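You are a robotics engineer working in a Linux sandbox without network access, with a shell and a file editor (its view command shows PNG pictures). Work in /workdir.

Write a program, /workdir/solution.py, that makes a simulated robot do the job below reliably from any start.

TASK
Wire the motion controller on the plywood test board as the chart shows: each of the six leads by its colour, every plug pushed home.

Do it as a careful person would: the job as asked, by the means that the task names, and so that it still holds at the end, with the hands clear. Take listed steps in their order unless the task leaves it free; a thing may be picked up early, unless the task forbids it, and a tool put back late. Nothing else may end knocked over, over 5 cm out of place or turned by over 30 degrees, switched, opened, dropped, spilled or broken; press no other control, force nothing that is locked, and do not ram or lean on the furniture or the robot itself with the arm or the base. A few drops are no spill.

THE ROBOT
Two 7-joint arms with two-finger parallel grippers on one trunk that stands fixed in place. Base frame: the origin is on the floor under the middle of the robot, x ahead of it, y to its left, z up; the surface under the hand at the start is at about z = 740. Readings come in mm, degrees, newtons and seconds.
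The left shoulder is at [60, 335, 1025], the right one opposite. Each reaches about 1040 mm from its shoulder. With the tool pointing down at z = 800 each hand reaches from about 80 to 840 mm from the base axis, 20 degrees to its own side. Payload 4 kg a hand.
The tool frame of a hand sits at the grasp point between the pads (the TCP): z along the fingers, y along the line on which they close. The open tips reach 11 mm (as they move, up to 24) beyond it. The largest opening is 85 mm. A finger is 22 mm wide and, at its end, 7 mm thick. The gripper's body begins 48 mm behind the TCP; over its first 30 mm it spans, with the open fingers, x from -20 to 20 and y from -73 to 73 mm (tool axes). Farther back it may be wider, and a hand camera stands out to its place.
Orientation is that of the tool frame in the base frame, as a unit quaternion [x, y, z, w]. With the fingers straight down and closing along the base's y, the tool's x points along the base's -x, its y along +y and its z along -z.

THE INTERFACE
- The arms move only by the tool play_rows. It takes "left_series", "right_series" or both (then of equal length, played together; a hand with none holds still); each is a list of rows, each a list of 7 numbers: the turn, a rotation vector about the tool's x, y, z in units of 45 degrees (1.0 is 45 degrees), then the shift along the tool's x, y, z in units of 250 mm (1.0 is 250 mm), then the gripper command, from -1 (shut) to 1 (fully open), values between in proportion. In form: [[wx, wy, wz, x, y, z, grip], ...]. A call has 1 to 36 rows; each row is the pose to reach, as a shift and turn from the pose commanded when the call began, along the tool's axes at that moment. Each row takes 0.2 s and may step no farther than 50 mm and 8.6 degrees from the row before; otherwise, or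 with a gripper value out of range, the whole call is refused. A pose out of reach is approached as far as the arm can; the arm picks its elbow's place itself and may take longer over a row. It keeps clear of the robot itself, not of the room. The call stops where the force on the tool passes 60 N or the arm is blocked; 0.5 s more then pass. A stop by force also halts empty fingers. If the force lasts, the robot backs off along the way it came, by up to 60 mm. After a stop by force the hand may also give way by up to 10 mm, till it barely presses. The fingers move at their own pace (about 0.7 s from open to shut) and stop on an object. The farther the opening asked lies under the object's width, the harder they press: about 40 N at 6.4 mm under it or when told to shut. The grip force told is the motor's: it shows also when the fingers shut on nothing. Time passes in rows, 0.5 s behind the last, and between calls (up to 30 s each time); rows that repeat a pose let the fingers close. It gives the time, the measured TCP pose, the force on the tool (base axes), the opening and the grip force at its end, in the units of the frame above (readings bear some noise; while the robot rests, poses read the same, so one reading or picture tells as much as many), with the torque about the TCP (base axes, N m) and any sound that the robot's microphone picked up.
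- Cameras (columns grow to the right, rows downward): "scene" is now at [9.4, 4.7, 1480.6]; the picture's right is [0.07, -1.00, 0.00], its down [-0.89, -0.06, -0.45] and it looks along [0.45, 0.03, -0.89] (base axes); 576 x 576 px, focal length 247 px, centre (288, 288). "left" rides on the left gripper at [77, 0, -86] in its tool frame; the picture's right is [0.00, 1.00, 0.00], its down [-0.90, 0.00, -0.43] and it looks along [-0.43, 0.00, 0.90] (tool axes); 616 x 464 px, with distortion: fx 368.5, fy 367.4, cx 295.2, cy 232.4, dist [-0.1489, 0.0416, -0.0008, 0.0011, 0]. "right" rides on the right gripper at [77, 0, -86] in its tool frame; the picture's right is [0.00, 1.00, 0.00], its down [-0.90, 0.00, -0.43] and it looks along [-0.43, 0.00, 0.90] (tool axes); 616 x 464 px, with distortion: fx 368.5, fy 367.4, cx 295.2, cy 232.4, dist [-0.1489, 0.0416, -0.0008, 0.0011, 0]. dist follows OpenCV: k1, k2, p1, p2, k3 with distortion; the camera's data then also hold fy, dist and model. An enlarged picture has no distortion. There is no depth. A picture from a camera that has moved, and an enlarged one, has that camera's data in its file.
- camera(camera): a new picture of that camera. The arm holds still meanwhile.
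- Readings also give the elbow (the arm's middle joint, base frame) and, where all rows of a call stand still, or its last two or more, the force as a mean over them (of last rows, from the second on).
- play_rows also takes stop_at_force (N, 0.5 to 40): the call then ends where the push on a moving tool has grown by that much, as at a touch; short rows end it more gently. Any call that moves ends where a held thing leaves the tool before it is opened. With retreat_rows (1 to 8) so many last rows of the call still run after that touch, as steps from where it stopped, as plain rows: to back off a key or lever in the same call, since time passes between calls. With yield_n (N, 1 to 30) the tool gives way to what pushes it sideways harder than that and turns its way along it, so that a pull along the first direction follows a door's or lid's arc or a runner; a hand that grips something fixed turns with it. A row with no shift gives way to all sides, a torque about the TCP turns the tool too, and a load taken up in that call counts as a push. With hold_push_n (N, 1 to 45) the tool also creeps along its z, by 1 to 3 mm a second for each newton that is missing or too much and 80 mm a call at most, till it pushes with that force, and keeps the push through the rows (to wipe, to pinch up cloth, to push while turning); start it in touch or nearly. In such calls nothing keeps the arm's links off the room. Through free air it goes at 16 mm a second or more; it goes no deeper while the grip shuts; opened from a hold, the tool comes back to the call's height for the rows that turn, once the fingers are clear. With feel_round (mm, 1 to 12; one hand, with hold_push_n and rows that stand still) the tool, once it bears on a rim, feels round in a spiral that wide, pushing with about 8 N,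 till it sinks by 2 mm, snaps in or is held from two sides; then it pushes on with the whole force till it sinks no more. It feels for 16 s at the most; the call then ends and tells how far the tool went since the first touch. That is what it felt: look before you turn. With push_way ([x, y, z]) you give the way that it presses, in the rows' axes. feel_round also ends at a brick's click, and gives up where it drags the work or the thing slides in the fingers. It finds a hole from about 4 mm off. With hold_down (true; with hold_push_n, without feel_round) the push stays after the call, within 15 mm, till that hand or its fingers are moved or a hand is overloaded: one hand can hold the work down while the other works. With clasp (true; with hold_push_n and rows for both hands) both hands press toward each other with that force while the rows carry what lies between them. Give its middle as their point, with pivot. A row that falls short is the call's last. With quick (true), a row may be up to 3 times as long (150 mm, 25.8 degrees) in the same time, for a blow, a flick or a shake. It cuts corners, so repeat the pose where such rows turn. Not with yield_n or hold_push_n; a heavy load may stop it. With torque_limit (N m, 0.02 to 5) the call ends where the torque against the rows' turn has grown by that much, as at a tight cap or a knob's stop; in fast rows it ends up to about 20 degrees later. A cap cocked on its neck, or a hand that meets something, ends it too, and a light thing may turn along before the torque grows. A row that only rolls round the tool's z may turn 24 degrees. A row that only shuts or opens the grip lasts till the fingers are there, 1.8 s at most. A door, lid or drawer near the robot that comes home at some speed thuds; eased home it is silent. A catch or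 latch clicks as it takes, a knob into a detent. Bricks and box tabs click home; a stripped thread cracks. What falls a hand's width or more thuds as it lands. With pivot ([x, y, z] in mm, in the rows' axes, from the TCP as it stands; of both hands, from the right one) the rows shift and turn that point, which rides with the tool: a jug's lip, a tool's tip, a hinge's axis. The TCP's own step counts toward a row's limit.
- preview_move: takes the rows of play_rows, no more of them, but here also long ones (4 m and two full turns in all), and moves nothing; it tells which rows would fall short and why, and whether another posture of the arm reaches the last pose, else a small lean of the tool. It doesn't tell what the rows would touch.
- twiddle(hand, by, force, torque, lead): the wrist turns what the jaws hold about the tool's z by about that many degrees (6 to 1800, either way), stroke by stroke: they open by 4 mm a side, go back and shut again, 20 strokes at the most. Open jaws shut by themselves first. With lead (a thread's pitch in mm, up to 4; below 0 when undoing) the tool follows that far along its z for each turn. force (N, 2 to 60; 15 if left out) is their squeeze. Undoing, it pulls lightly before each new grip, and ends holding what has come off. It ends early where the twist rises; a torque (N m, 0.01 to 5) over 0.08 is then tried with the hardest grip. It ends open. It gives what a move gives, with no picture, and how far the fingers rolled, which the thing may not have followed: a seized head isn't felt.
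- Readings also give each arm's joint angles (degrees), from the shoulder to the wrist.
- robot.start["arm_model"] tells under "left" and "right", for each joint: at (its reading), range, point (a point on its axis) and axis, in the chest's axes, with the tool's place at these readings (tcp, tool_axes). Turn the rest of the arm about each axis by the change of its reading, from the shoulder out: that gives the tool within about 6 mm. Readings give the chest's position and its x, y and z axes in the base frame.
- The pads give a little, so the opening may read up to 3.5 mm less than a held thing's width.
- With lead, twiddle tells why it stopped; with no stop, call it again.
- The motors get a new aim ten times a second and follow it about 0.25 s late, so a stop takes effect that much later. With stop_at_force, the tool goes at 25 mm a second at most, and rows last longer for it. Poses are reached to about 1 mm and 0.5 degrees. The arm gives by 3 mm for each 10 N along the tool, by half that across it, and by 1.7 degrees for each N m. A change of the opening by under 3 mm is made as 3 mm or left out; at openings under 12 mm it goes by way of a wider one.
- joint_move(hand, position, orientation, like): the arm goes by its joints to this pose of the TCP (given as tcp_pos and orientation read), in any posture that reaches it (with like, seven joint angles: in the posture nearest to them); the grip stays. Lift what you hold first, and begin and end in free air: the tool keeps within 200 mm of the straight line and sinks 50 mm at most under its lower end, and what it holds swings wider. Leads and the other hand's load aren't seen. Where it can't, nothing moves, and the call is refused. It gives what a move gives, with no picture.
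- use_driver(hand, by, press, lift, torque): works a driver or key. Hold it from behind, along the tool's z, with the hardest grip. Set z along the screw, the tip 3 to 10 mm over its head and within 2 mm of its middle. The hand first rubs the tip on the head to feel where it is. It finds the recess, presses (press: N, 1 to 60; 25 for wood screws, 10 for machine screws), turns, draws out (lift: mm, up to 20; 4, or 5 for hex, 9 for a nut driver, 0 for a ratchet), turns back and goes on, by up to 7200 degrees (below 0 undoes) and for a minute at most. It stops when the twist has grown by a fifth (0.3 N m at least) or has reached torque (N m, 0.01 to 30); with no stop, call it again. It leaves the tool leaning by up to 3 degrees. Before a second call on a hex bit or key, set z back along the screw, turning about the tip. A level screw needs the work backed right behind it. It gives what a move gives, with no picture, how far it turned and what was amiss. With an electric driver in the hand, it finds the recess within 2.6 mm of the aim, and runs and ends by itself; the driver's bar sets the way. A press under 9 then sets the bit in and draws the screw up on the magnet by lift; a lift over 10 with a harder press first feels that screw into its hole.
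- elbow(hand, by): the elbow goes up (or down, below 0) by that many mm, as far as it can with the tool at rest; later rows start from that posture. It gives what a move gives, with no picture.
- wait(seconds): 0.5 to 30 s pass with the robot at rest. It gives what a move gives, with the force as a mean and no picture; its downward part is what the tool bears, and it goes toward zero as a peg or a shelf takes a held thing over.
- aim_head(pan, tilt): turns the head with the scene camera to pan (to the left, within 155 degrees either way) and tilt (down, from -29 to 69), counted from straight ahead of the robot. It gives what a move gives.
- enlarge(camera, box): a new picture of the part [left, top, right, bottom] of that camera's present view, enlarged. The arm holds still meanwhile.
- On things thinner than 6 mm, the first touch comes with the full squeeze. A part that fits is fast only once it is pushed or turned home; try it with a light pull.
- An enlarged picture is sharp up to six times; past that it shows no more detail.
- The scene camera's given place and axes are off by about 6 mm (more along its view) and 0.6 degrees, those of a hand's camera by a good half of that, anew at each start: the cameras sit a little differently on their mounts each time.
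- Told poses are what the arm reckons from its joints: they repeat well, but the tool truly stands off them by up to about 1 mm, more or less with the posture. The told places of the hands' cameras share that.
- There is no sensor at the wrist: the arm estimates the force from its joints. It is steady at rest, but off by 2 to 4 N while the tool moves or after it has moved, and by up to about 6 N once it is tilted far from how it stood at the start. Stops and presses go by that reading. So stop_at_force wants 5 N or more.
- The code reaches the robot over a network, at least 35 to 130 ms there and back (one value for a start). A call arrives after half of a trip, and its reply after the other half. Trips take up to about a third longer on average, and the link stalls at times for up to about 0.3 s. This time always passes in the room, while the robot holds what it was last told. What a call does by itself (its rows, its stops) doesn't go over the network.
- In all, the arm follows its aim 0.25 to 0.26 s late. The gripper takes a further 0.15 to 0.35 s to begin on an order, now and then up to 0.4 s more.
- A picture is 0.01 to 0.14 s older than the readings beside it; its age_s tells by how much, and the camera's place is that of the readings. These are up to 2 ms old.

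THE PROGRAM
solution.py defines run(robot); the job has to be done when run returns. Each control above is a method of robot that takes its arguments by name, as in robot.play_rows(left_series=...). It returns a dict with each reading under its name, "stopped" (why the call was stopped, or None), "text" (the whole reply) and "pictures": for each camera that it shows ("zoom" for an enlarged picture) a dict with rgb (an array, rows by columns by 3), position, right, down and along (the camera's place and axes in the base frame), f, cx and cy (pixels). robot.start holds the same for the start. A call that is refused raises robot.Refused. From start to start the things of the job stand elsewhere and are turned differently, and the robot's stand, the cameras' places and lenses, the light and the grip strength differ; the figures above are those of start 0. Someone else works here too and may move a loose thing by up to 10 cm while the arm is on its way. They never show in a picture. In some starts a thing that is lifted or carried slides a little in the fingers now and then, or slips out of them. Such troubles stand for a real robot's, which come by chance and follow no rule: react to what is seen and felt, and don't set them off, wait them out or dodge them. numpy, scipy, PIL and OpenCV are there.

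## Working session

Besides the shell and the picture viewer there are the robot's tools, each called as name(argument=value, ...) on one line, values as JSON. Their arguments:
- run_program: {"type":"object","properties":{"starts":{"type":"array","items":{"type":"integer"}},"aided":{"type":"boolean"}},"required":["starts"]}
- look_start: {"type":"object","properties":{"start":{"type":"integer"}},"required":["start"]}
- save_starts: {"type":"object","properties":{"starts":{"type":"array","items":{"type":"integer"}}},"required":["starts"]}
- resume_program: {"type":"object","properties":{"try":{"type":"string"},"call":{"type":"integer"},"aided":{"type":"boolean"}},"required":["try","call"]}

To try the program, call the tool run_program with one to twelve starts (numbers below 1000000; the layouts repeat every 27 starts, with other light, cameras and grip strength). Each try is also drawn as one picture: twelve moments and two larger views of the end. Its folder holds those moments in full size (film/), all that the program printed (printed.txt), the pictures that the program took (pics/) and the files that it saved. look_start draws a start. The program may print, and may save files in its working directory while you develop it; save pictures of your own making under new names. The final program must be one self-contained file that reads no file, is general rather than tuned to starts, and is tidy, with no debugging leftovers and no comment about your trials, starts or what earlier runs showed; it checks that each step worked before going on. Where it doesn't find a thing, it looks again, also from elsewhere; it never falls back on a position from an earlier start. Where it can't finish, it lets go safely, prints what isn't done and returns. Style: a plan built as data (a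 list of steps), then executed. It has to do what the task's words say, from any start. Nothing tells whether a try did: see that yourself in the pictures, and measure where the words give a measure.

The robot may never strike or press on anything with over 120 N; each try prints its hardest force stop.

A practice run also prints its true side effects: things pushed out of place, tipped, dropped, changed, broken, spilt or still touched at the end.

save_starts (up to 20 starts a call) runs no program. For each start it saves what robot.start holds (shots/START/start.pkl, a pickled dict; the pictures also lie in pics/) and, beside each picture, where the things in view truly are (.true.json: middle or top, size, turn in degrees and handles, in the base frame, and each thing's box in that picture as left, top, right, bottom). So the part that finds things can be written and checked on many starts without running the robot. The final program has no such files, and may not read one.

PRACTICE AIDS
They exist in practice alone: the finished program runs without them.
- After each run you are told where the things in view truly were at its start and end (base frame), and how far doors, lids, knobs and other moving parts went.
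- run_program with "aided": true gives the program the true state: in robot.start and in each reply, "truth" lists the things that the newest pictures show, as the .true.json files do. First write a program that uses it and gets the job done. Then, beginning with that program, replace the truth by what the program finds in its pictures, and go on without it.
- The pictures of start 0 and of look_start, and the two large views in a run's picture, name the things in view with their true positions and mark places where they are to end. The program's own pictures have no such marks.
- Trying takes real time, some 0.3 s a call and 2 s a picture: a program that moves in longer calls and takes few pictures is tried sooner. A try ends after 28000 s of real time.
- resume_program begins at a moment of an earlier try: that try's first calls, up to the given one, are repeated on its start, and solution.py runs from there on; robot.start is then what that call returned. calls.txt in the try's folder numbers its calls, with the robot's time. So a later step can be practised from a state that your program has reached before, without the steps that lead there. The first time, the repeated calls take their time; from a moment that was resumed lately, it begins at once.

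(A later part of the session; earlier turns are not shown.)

run_program(starts=[46,137,179,158,168,109,176,134,128,155], aided=true)

```text
start 46: the program ran to its end; ended at 1426 s after 791 calls; force stops 0; side effects: none; picture: runs/034_start46/film.png
truly, at the start (base frame, mm): red lead middle [612.0, -386.0, 743.0]; red plug middle [579.0, -287.0, 747.0], turned -65.0 degrees; red plug middle [618.0, -282.0, 747.0], turned -85.0 degrees; green lead middle [747.0, 356.0, 743.0]; green plug middle [695.0, 265.0, 747.0], turned -103.0 degrees; green plug middle [733.0, 253.0, 747.0], turned -100.0 degrees; blue lead middle [465.0, -356.0, 743.0]; blue plug middle [416.0, -263.0, 747.0], turned -70.0 degrees; blue plug middle [455.0, -252.0, 747.0], turned -63.0 degrees; yellow lead middle [485.0, 296.0, 743.0]; yellow plug middle [498.0, 191.0, 746.0], turned -68.0 degrees; yellow plug middle [536.0, 203.0, 746.0], turned -58.0 degrees; white lead middle [677.0, -404.0, 743.0]; white plug middle [676.0, -299.0, 746.0], turned -97.0 degrees; white plug middle [713.0, -306.0, 746.0], turned -92.0 degrees; black lead middle [598.0, 362.0, 743.0]
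truly, at the end (base frame, mm): red lead middle [596.0, 73.0, 898.0]; red plug middle [670.0, 63.0, 823.0], turned -90.0 degrees; red plug middle [560.0, 80.0, 793.0], turned 90.0 degrees; green lead middle [629.0, 79.0, 854.0]; green plug middle [670.0, 5.0, 823.0], turned 90.0 degrees; green plug middle [560.0, 38.0, 793.0], turned -90.0 degrees; blue lead middle [653.0, 29.0, 830.0]; blue plug middle [560.0, -4.0, 795.0], turned 91.0 degrees; blue plug middle [670.0, 121.0, 823.0], turned -90.0 degrees; yellow lead middle [578.0, -82.0, 819.0]; yellow plug middle [560.0, -46.0, 793.0], turned -89.0 degrees; yellow plug middle [668.0, -117.0, 791.0], turned 119.0 degrees; white lead middle [609.0, -163.0, 795.0]; white plug middle [560.0, -88.0, 793.0], turned 89.0 degrees; white plug middle [664.0, -173.0, 785.0], turned -60.0 degrees; black lead middle [635.0, -105.0, 879.0]
Setback with the white lead from PROBE to PLATE: stopped in row 11 (right hand): the held thing left the tool; the commanded pose is now the measured one.
Setback with the red lead from X to X MOTOR: stopped in row 2 (right hand): the arm was blocked (arm near the robot's body); the commanded pose is now the measured one.
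Setback with the blue lead from Z to Z MOTOR: stopped in row 4 (right hand): the held thing left the tool; the commanded pose is now the measured one.

start 137: the program ran to its end; ended at 1508 s after 845 calls; force stops 0; side effects: none; picture: runs/034_start137/film.png
truly, at the start (base frame, mm): red lead middle [586.0, -234.0, 743.0]; red plug middle [609.0, -131.0, 747.0], turned -110.0 degrees; red plug middle [646.0, -147.0, 747.0], turned -103.0 degrees; green lead middle [699.0, 462.0, 743.0]; green plug middle [670.0, 361.0, 747.0], turned -89.0 degrees; green plug middle [710.0, 358.0, 747.0], turned -87.0 degrees; blue lead middle [434.0, -172.0, 743.0]; blue plug middle [479.0, -77.0, 747.0], turned -123.0 degrees; blue plug middle [511.0, -101.0, 747.0], turned -116.0 degrees; yellow lead middle [383.0, 352.0, 743.0]; yellow plug middle [393.0, 247.0, 746.0], turned -69.0 degrees; yellow plug middle [432.0, 258.0, 746.0], turned -60.0 degrees; white lead middle [758.0, -244.0, 743.0]; white plug middle [714.0, -149.0, 746.0], turned -75.0 degrees; white plug middle [752.0, -139.0, 746.0], turned -59.0 degrees; black lead middle [561.0, 473.0, 743.0]
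truly, at the end (base frame, mm): red lead middle [627.0, 170.0, 833.0]; red plug middle [560.0, 230.0, 793.0], turned 89.0 degrees; red plug middle [670.0, 213.0, 823.0], turned -89.0 degrees; green lead middle [617.0, 185.0, 889.0]; green plug middle [670.0, 155.0, 823.0], turned 90.0 degrees; green plug middle [560.0, 188.0, 793.0], turned -90.0 degrees; blue lead middle [608.0, 200.0, 834.0]; blue plug middle [560.0, 146.0, 793.0], turned 90.0 degrees; blue plug middle [670.0, 271.0, 823.0], turned 90.0 degrees; yellow lead middle [653.0, 119.0, 817.0]; yellow plug middle [668.0, 33.0, 791.0], turned 29.0 degrees; yellow plug middle [560.0, 104.0, 793.0], turned -90.0 degrees; white lead middle [609.0, -17.0, 799.0]; white plug middle [560.0, 62.0, 793.0], turned 90.0 degrees; white plug middle [664.0, -23.0, 785.0], turned -60.0 degrees; black lead middle [626.0, 56.0, 885.0]
Setback with the blue lead from Z to Z MOTOR: the blue lead is not to be seen.
Setback with the blue lead from Z to Z MOTOR: stopped in row 11 (right hand): the held thing left the tool; the commanded pose is now the measured one.

start 179: the program ran to its end; ended at 1125 s after 670 calls; force stops 0; side effects: none; picture: runs/034_start179/film.png
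truly, at the start (base frame, mm): red lead middle [660.0, -300.0, 743.0]; red plug middle [638.0, -197.0, 747.0], turned -85.0 degrees; red plug middle [678.0, -196.0, 747.0], turned -78.0 degrees; green lead middle [805.0, 405.0, 743.0]; green plug middle [727.0, 335.0, 747.0], turned -121.0 degrees; green plug middle [759.0, 311.0, 747.0], turned -119.0 degrees; blue lead middle [538.0, -214.0, 743.0]; blue plug middle [479.0, -128.0, 747.0], turned -63.0 degrees; blue plug middle [515.0, -112.0, 747.0], turned -56.0 degrees; yellow lead middle [491.0, 243.0, 743.0]; yellow plug middle [474.0, 139.0, 746.0], turned -84.0 degrees; yellow plug middle [514.0, 140.0, 746.0], turned -74.0 degrees; white lead middle [756.0, -374.0, 743.0]; white plug middle [711.0, -279.0, 746.0], turned -75.0 degrees; white plug middle [750.0, -269.0, 746.0], turned -59.0 degrees; black lead middle [685.0, 412.0, 743.0]
truly, at the end (base frame, mm): red lead middle [650.0, 137.0, 895.0]; red plug middle [720.0, 113.0, 823.0], turned -91.0 degrees; red plug middle [609.0, 130.0, 793.0], turned 90.0 degrees; green lead middle [679.0, 129.0, 854.0]; green plug middle [720.0, 55.0, 823.0], turned 90.0 degrees; green plug middle [610.0, 88.0, 793.0], turned -91.0 degrees; blue lead middle [701.0, 78.0, 833.0]; blue plug middle [610.0, 46.0, 793.0], turned 90.0 degrees; blue plug middle [720.0, 171.0, 823.0], turned -91.0 degrees; yellow lead middle [692.0, 20.0, 818.0]; yellow plug middle [718.0, -67.0, 791.0], turned 120.0 degrees; yellow plug middle [610.0, 4.0, 793.0], turned -93.0 degrees; white lead middle [657.0, -116.0, 797.0]; white plug middle [610.0, -38.0, 793.0], turned 90.0 degrees; white plug middle [714.0, -123.0, 785.0], turned -62.0 degrees; black lead middle [619.0, -17.0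, 836.0]
Setback with the yellow lead from LIMIT to SENSOR: stopped in row 8 (right hand): the held thing left the tool; the commanded pose is now the measured one.

start 158: the program ran to its end; ended at 1183 s after 706 calls; force stops 0; side effects: none; picture: runs/034_start158/film.png
truly, at the start (base frame, mm): red lead middle [599.0, -209.0, 743.0]; red plug middle [614.0, -105.0, 747.0], turned -106.0 degrees; red plug middle [652.0, -118.0, 747.0], turned -99.0 degrees; green lead middle [753.0, 448.0, 743.0]; green plug middle [731.0, 346.0, 747.0], turned -85.0 degrees; green plug middle [771.0, 345.0, 747.0], turned -83.0 degrees; blue lead middle [448.0, -254.0, 743.0]; blue plug middle [446.0, -149.0, 747.0], turned -97.0 degrees; blue plug middle [486.0, -156.0, 747.0], turned -90.0 degrees; yellow lead middle [471.0, 490.0, 743.0]; yellow plug middle [488.0, 386.0, 746.0], turned -65.0 degrees; yellow plug middle [526.0, 400.0, 746.0], turned -56.0 degrees; white lead middle [703.0, -217.0, 743.0]; white plug middle [707.0, -112.0, 746.0], turned -102.0 degrees; white plug middle [746.0, -120.0, 746.0], turned -86.0 degrees; black lead middle [654.0, 456.0, 743.0]
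truly, at the end (base frame, mm): red lead middle [628.0, 172.0, 831.0]; red plug middle [560.0, 230.0, 793.0], turned 90.0 degrees; red plug middle [670.0, 213.0, 823.0], turned -90.0 degrees; green lead middle [616.0, 182.0, 890.0]; green plug middle [670.0, 155.0, 823.0], turned 89.0 degrees; green plug middle [560.0, 188.0, 793.0], turned -90.0 degrees; blue lead middle [652.0, 174.0, 845.0]; blue plug middle [559.0, 146.0, 793.0], turned 90.0 degrees; blue plug middle [670.0, 271.0, 823.0], turned -90.0 degrees; yellow lead middle [580.0, 67.0, 812.0]; yellow plug middle [560.0, 104.0, 793.0], turned -89.0 degrees; yellow plug middle [668.0, 33.0, 791.0], turned 119.0 degrees; white lead middle [610.0, -14.0, 796.0]; white plug middle [560.0, 62.0, 793.0], turned 89.0 degrees; white plug middle [664.0, -23.0, 785.0], turned -60.0 degrees; black lead middle [567.0, 84.0, 841.0]

start 168: the program ran to its end; ended at 1189 s after 666 calls; force stops 0; side effects: none; picture: runs/034_start168/film.png
truly, at the start (base frame, mm): red lead middle [607.0, -365.0, 743.0]; red plug middle [592.0, -261.0, 747.0], turned -89.0 degrees; red plug middle [632.0, -263.0, 747.0], turned -83.0 degrees; green lead middle [733.0, 419.0, 743.0]; green plug middle [679.0, 330.0, 747.0], turned -105.0 degrees; green plug middle [716.0, 316.0, 747.0], turned -103.0 degrees; blue lead middle [528.0, -297.0, 743.0]; blue plug middle [454.0, -223.0, 747.0], turned -52.0 degrees; blue plug middle [487.0, -200.0, 747.0], turned -46.0 degrees; yellow lead middle [411.0, 310.0, 743.0]; yellow plug middle [446.0, 210.0, 746.0], turned -55.0 degrees; yellow plug middle [481.0, 230.0, 746.0], turned -46.0 degrees; white lead middle [733.0, -354.0, 743.0]; white plug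 middle [707.0, -253.0, 746.0], turned -86.0 degrees; white plug middle [747.0, -251.0, 746.0], turned -70.0 degrees; black lead middle [641.0, 362.0, 743.0]
truly, at the end (base frame, mm): red lead middle [625.0, 70.0, 837.0]; red plug middle [559.0, 130.0, 793.0], turned 90.0 degrees; red plug middle [670.0, 113.0, 823.0], turned -91.0 degrees; green lead middle [617.0, 86.0, 891.0]; green plug middle [670.0, 55.0, 823.0], turned 90.0 degrees; green plug middle [560.0, 88.0, 793.0], turned -90.0 degrees; blue lead middle [583.0, 123.0, 876.0]; blue plug middle [670.0, 171.0, 823.0], turned -91.0 degrees; blue plug middle [561.0, 46.0, 793.0], turned 90.0 degrees; yellow lead middle [642.0, 20.0, 817.0]; yellow plug middle [668.0, -67.0, 791.0], turned 120.0 degrees; yellow plug middle [560.0, 4.0, 793.0], turned -91.0 degrees; white lead middle [608.0, -117.0, 799.0]; white plug middle [560.0, -38.0, 793.0], turned 89.0 degrees; white plug middle [664.0, -123.0, 785.0], turned -59.0 degrees; black lead middle [569.0, -17.0, 836.0]

start 109: the program ran to its end; ended at 1270 s after 908 calls; force stops 0; side effects: none; picture: runs/034_start109/film.png
truly, at the start (base frame, mm): red lead middle [669.0, -305.0, 743.0]; red plug middle [664.0, -200.0, 747.0], turned -95.0 degrees; red plug middle [703.0, -206.0, 747.0], turned -88.0 degrees; green lead middle [729.0, 387.0, 743.0]; green plug middle [742.0, 283.0, 747.0], turned -66.0 degrees; green plug middle [780.0, 296.0, 747.0], turned -64.0 degrees; blue lead middle [540.0, -296.0, 743.0]; blue plug middle [472.0, -216.0, 747.0], turned -57.0 degrees; blue plug middle [507.0, -196.0, 747.0], turned -50.0 degrees; yellow lead middle [491.0, 342.0, 743.0]; yellow plug middle [527.0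, 243.0, 746.0], turned -55.0 degrees; yellow plug middle [562.0, 264.0, 746.0], turned -45.0 degrees; white lead middle [738.0, -362.0, 743.0]; white plug middle [744.0, -257.0, 746.0], turned -103.0 degrees; white plug middle [782.0, -267.0, 746.0], turned -88.0 degrees; black lead middle [655.0, 385.0, 743.0]
truly, at the end (base frame, mm): red lead middle [677.0, 72.0, 832.0]; red plug middle [610.0, 130.0, 793.0], turned 89.0 degrees; red plug middle [720.0, 113.0, 823.0], turned -90.0 degrees; green lead middle [666.0, 82.0, 891.0]; green plug middle [720.0, 55.0, 823.0], turned 89.0 degrees; green plug middle [610.0, 88.0, 793.0], turned -90.0 degrees; blue lead middle [703.0, 74.0, 845.0]; blue plug middle [610.0, 46.0, 793.0], turned 89.0 degrees; blue plug middle [720.0, 171.0, 823.0], turned -91.0 degrees; yellow lead middle [491.0, 342.0, 743.0]; yellow plug middle [527.0, 243.0, 746.0], turned -55.0 degrees; yellow plug middle [562.0, 264.0, 746.0], turned -45.0 degrees; white lead middle [658.0, -117.0, 798.0]; white plug middle [610.0, -38.0, 793.0], turned 90.0 degrees; white plug middle [714.0, -123.0, 785.0], turned -61.0 degrees; black lead middle [682.0, -50.0, 882.0]
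Setback with the yellow lead from LIMIT to SENSOR: the yellow lead is not to be seen.
Setback with the yellow lead from LIMIT to SENSOR: the yellow lead is not to be seen.
Setback with the yellow lead from LIMIT to SENSOR: the yellow lead is not to be seen.
Setback with the yellow lead from LIMIT to SENSOR: the yellow lead is not to be seen.
Setback with the yellow lead from LIMIT to SENSOR: the yellow lead is not to be seen.
Setback with the yellow lead from LIMIT to SENSOR: the yellow lead is not to be seen.
Setback with the yellow lead from LIMIT to SENSOR: the yellow lead is not to be seen.
Setback with the yellow lead from LIMIT to SENSOR: the yellow lead is not to be seen.
Setback with the yellow lead from LIMIT to SENSOR: the yellow lead is not to be seen.
Setback with the yellow lead from LIMIT to SENSOR: the yellow lead is not to be seen.
Setback with the yellow lead from LIMIT to SENSOR: the yellow lead is not to be seen.
Setback with the yellow lead from LIMIT to SENSOR: the yellow lead is not to be seen.
Setback with the yellow lead from LIMIT to SENSOR: the yellow lead is not to be seen.
ABORTED

start 176: the program ran to its end; ended at 1138 s after 674 calls; force stops 0; side effects: none; picture: runs/034_start176/film.png
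truly, at the start (base frame, mm): red lead middle [587.0, -363.0, 743.0]; red plug middle [586.0, -258.0, 747.0], turned -97.0 degrees; red plug middle [625.0, -265.0, 747.0], turned -90.0 degrees; green lead middle [755.0, 387.0, 743.0]; green plug middle [719.0, 289.0, 747.0], turned -94.0 degrees; green plug middle [758.0, 282.0, 747.0], turned -91.0 degrees; blue lead middle [438.0, -304.0, 743.0]; blue plug middle [430.0, -200.0, 747.0], turned -93.0 degrees; blue plug middle [470.0, -204.0, 747.0], turned -86.0 degrees; yellow lead middle [364.0, 352.0, 743.0]; yellow plug middle [384.0, 249.0, 746.0], turned -64.0 degrees; yellow plug middle [421.0, 264.0, 746.0], turned -54.0 degrees; white lead middle [771.0, -351.0, 743.0]; white plug middle [709.0, -266.0, 746.0], turned -64.0 degrees; white plug middle [745.0, -249.0, 746.0], turned -48.0 degrees; black lead middle [670.0, 383.0, 743.0]
truly, at the end (base frame, mm): red lead middle [626.0, 69.0, 835.0]; red plug middle [560.0, 130.0, 793.0], turned 90.0 degrees; red plug middle [670.0, 113.0, 823.0], turned -89.0 degrees; green lead middle [617.0, 83.0, 892.0]; green plug middle [670.0, 55.0, 823.0], turned 90.0 degrees; green plug middle [560.0, 88.0, 793.0], turned -90.0 degrees; blue lead middle [653.0, 73.0, 848.0]; blue plug middle [560.0, 46.0, 793.0], turned 89.0 degrees; blue plug middle [670.0, 171.0, 823.0], turned -90.0 degrees; yellow lead middle [643.0, 19.0, 817.0]; yellow plug middle [668.0, -67.0, 791.0], turned 120.0 degrees; yellow plug middle [560.0, 4.0, 793.0], turned -91.0 degrees; white lead middle [607.0, -119.0, 795.0]; white plug middle [560.0, -38.0, 793.0], turned 89.0 degrees; white plug middle [664.0, -123.0, 785.0], turned -60.0 degrees; black lead middle [629.0, -47.0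, 883.0]
Setback with the yellow lead from LIMIT to SENSOR: the yellow lead is not to be seen.

start 134: the program ran to its end; ended at 1142 s after 644 calls; force stops 0; side effects: none; picture: runs/034_start134/film.png
truly, at the start (base frame, mm): red lead middle [624.0, -306.0, 743.0]; red plug middle [588.0, -209.0, 747.0], turned -71.0 degrees; red plug middle [628.0, -200.0, 747.0], turned -54.0 degrees; green lead middle [673.0, 417.0, 743.0]; green plug middle [672.0, 312.0, 747.0], turned -74.0 degrees; green plug middle [711.0, 319.0, 747.0], turned -71.0 degrees; blue lead middle [376.0, -304.0, 743.0]; blue plug middle [390.0, -200.0, 747.0], turned -105.0 degrees; blue plug middle [428.0, -212.0, 747.0], turned -98.0 degrees; yellow lead middle [482.0, 369.0, 743.0]; yellow plug middle [455.0, 267.0, 746.0], turned -90.0 degrees; yellow plug middle [495.0, 264.0, 746.0], turned -80.0 degrees; white lead middle [679.0, -386.0, 743.0]; white plug middle [654.0, -284.0, 746.0], turned -89.0 degrees; white plug middle [694.0, -282.0, 746.0], turned -71.0 degrees; black lead middle [573.0, 380.0, 743.0]
truly, at the end (base frame, mm): red lead middle [625.0, 69.0, 839.0]; red plug middle [560.0, 130.0, 793.0], turned 89.0 degrees; red plug middle [670.0, 114.0, 823.0], turned -91.0 degrees; green lead middle [614.0, 72.0, 890.0]; green plug middle [670.0, 55.0, 823.0], turned 89.0 degrees; green plug middle [560.0, 88.0, 793.0], turned -91.0 degrees; blue lead middle [653.0, 74.0, 851.0]; blue plug middle [560.0, 46.0, 793.0], turned 89.0 degrees; blue plug middle [670.0, 171.0, 823.0], turned -90.0 degrees; yellow lead middle [642.0, 20.0, 822.0]; yellow plug middle [668.0, -67.0, 791.0], turned 120.0 degrees; yellow plug middle [560.0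, 4.0, 793.0], turned -91.0 degrees; white lead middle [632.0, -56.0, 821.0]; white plug middle [664.0, -123.0, 785.0], turned -61.0 degrees; white plug middle [560.0, -38.0, 793.0], turned 89.0 degrees; black lead middle [635.0, -53.0, 881.0]

start 128: the program ran to its end; ended at 1095 s after 646 calls; force stops 0; side effects: none; picture: runs/034_start128/film.png
truly, at the start (base frame, mm): red lead middle [599.0, -313.0, 743.0]; red plug middle [596.0, -209.0, 747.0], turned -99.0 degrees; red plug middle [638.0, -214.0, 747.0], turned -74.0 degrees; green lead middle [679.0, 389.0, 745.0]; green plug middle [724.0, 293.0, 747.0], turned -23.0 degrees; green plug middle [746.0, 314.0, 747.0], turned 23.0 degrees; blue lead middle [546.0, -303.0, 745.0]; blue plug middle [476.0, -230.0, 747.0], turned 30.0 degrees; blue plug middle [507.0, -201.0, 747.0], turned -19.0 degrees; yellow lead middle [415.0, 325.0, 743.0]; yellow plug middle [445.0, 224.0, 746.0], turned -59.0 degrees; yellow plug middle [480.0, 242.0, 746.0], turned -49.0 degrees; white lead middle [715.0, -360.0, 743.0]; white plug middle [686.0, -259.0, 746.0], turned -84.0 degrees; white plug middle [726.0, -255.0, 746.0], turned -68.0 degrees; black lead middle [633.0, 374.0, 743.0]
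truly, at the end (base frame, mm): red lead middle [626.0, 70.0, 837.0]; red plug middle [560.0, 130.0, 793.0], turned 89.0 degrees; red plug middle [670.0, 113.0, 823.0], turned -90.0 degrees; green lead middle [615.0, 75.0, 890.0]; green plug middle [670.0, 55.0, 823.0], turned 89.0 degrees; green plug middle [560.0, 88.0, 793.0], turned -91.0 degrees; blue lead middle [653.0, 74.0, 849.0]; blue plug middle [560.0, 46.0, 793.0], turned 90.0 degrees; blue plug middle [670.0, 171.0, 823.0], turned -90.0 degrees; yellow lead middle [642.0, 20.0, 818.0]; yellow plug middle [668.0, -67.0, 791.0], turned 120.0 degrees; yellow plug middle [560.0, 4.0, 793.0], turned -92.0 degrees; white lead middle [608.0, -116.0, 798.0]; white plug middle [560.0, -38.0, 793.0], turned 89.0 degrees; white plug middle [664.0, -123.0, 785.0], turned -61.0 degrees; black lead middle [569.0, -17.0, 835.0]

start 155: the program ran to its end; ended at 1074 s after 630 calls; force stops 0; side effects: none; picture: runs/034_start155/film.png
truly, at the start (base frame, mm): red lead middle [599.0, -313.0, 743.0]; red plug middle [596.0, -209.0, 747.0], turned -99.0 degrees; red plug middle [638.0, -214.0, 747.0], turned -74.0 degrees; green lead middle [679.0, 389.0, 745.0]; green plug middle [724.0, 293.0, 747.0], turned -23.0 degrees; green plug middle [746.0, 314.0, 747.0], turned 23.0 degrees; blue lead middle [546.0, -303.0, 745.0]; blue plug middle [476.0, -230.0, 747.0], turned 30.0 degrees; blue plug middle [507.0, -201.0, 747.0], turned -19.0 degrees; yellow lead middle [415.0, 325.0, 743.0]; yellow plug middle [445.0, 224.0, 746.0], turned -59.0 degrees; yellow plug middle [480.0, 242.0, 746.0], turned -49.0 degrees; white lead middle [715.0, -360.0, 743.0]; white plug middle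 [686.0, -259.0, 746.0], turned -84.0 degrees; white plug middle [726.0, -255.0, 746.0], turned -68.0 degrees; black lead middle [633.0, 374.0, 743.0]
truly, at the end (base frame, mm): red lead middle [625.0, 69.0, 838.0]; red plug middle [560.0, 130.0, 793.0], turned 90.0 degrees; red plug middle [670.0, 113.0, 823.0], turned -89.0 degrees; green lead middle [613.0, 70.0, 888.0]; green plug middle [670.0, 55.0, 823.0], turned 90.0 degrees; green plug middle [560.0, 88.0, 793.0], turned -90.0 degrees; blue lead middle [653.0, 74.0, 849.0]; blue plug middle [560.0, 46.0, 793.0], turned 90.0 degrees; blue plug middle [670.0, 171.0, 823.0], turned -90.0 degrees; yellow lead middle [643.0, 19.0, 818.0]; yellow plug middle [668.0, -67.0, 791.0], turned 120.0 degrees; yellow plug middle [560.0, 4.0, 793.0], turned -90.0 degrees; white lead middle [609.0, -116.0, 799.0]; white plug middle [560.0, -38.0, 793.0], turned 90.0 degrees; white plug middle [664.0, -123.0, 785.0], turned -60.0 degrees; black lead middle [635.0, -52.0, 880.0]
```

```bash
cd /workdir; for s in 109 176 137; do echo == $s; grep -n "TEST BLIND\|spot_plugs\|not to be seen\|> pick_up" runs/034_start$s/log.txt | grep -B14 -m1 "not to be seen" | cut -c1-130; done
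```

```text
== 109
21:  58.8     spot_plugs pic7 -> [[0.96032786 <[ 746.5 -248.6  746.1] z[18. 54.  0.] x[-54.  18.   0.]>] [0.94158715 <[ 785.5 -257
70: 215.3 > pick_up yellow
75: 215.3     spot_plugs pic34 -> []
76: 215.3     spot_plugs pic35 -> []
77: 215.3     spot_plugs pic36 -> []
78: 215.3     spot_plugs pic37 -> []
79: 215.3     spot_plugs pic38 -> []
80: 215.3     spot_plugs pic39 -> []
81: 215.3     spot_plugs pic40 -> []
82: 220.3     spot_plugs pic41 -> []
83: 222.5     spot_plugs pic42 -> []
84: 224.8     spot_plugs pic43 -> []
86: 229.9     spot_plugs pic44 -> []
87: 231.9     spot_plugs pic45 -> []
92: 234.7   SETBACK in find_lead the yellow lead is not to be seen | l [480 420 1060] w29.5 F[-1 0 0] q[-18 17 -8 84 2 79 -80] | r
== 176
70: 226.7 > pick_up yellow
75: 226.7   TEST BLIND
76: 226.7     spot_plugs pic34 -> [[0.93727297 <[413.5 263.6 744.8] z[ 18. -54.   0.] x[54. 18. -0.]>] [0.91298443 <[376.  248.6 7
77: 226.7     spot_plugs pic35 -> []
78: 226.7     spot_plugs pic36 -> [[0.7289197 <[376.  248.6 744.8] z[ 18. -54.   0.] x[54. 18. -0.]>] [0.70347345 <[413.5 263.6 74
79: 226.7     spot_plugs pic37 -> [[0.8907358 <[413.5 263.6 744.8] z[ 18. -54.   0.] x[54. 18. -0.]>] [0.87155473 <[376.  248.6 74
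80: 226.7     spot_plugs pic38 -> []
81: 226.7     spot_plugs pic39 -> []
82: 226.7     spot_plugs pic40 -> []
83: 231.9     spot_plugs pic41 -> []
84: 234.1     spot_plugs pic42 -> []
85: 236.8     spot_plugs pic43 -> []
87: 241.5     spot_plugs pic44 -> []
88: 243.6     spot_plugs pic45 -> []
93: 247.7   SETBACK in find_lead the yellow lead is not to be seen | l [480 420 1060] w29.9 F[1 -2 -3] q[-19 17 -9 84 3 80 -80] | 
== 137
334:1021.2 > pick_up blue
339:1021.2   TEST BLIND
340:1021.2     spot_plugs pic183 -> []
341:1021.2     spot_plugs pic184 -> [[0.9675889 <[479.7 -68.3 747.2] z[38. 43.  0.] x[-43.  38.   0.]>] [0.94897467 <[512.7 -90.8 
342:1021.2     spot_plugs pic185 -> [[0.9429772 <[479.7 -68.3 747.2] z[38. 43.  0.] x[-43.  38.   0.]>] [0.9266746 <[512.7 -90.8 7
343:1021.2     spot_plugs pic186 -> []
344:1021.2     spot_plugs pic187 -> [[0.9339454 <[479.7 -68.3 747.2] z[38. 43.  0.] x[-43.  38.   0.]>] [0.93347967 <[512.7 -90.8 
345:1021.2     spot_plugs pic188 -> []
346:1021.2     spot_plugs pic189 -> [[0.7118149 <[511.2 -90.8 747.2] z[38. 43.  0.] x[-43.  38.   0.]>]]
347:1028.1     spot_plugs pic190 -> []
348:1031.2     spot_plugs pic191 -> []
349:1033.5     spot_plugs pic192 -> []
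351:1039.3     spot_plugs pic193 -> []
352:1041.5     spot_plugs pic194 -> []
357:1046.6   SETBACK in find_lead the blue lead is not to be seen | l [480 420 1060] w29.6 F[0 0 1] q[-17 17 -7 84 2 80 -80] | r [
```

```bash
cd /workdir; ls; wc -l src/*; cat dev/build.sh; cat src/a_base.py
```

```text
dev
out
pics
runs
shots
solution.py
src
src_v1
src_v2
src_v3
src_v4
src_v5
src_v6
src_v7
src_v8
start0
   72 src/a_base.py
  291 src/b_motion.py
  170 src/c_picture.py
  275 src/d_things.py
  754 src/e_job.py
 1562 total
#!/bin/bash
cd /workdir; cat src/[a-f]_*.py "$@" > solution.py; python3 -c "import ast;ast.parse(open('solution.py').read())" && wc -l solution.py
"""Wire the motion controller on the test board as its chart shows.

A lead is lifted by one plug so that the other hangs straight down.  Each hand
then takes one hanging plug in a grasp fit for pushing, and both plugs are
steered into their sockets by the hand cameras and pushed until they snap home.
Lengths are in mm, angles in degrees, forces in newtons.
"""
import math
from collections import namedtuple
from contextlib import suppress
from dataclasses import dataclass

import cv2
import numpy as np
from scipy.spatial.transform import Rotation

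AHEAD, LEFT, UP = np.eye(3)


class Setback(Exception):
    """A step did not have the effect that it should have."""


# ---------------------------------------------------------------- geometry

def unit(v):
    return np.asarray(v, float) / np.linalg.norm(v)


def level(v):
    """The horizontal direction of a vector."""
    return unit([v[0], v[1], 0.0])


def bearing(v):
    """The angle of a vector about the vertical."""
    return math.degrees(math.atan2(v[1], v[0]))


def wrapped(angle):
    return (angle + 180) % 360 - 180


def turn(vector):
    """The rotation matrix of a rotation vector in degrees."""
    return Rotation.from_rotvec(vector, degrees=True).as_matrix()


def turn_vector(matrix):
    return Rotation.from_matrix(matrix).as_rotvec(degrees=True)


def leaning(side, angle=0.0):
    """Tool axes with the camera on the given side and the wrist leant toward it."""
    side, a = level(side), math.radians(angle)
    x = side * math.cos(a) - UP * math.sin(a)
    z = -side * math.sin(a) - UP * math.cos(a)
    return np.column_stack([x, np.cross(z, x), z])


def tilt_and_yaw(axes):
    """Split tool axes into a yaw about the vertical and the tilt that follows it."""
    hinge = np.cross(-UP, axes[:, 2])
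    size = np.linalg.norm(hinge)
    tilt = hinge / max(size, 1e-9) * math.degrees(math.atan2(size, -axes[2, 2]))
    return tilt, bearing(turn(-tilt) @ axes[:, 0])


def from_tilt_and_yaw(tilt, yaw):
    return turn(tilt) @ turn(UP * yaw) @ leaning(AHEAD)
```

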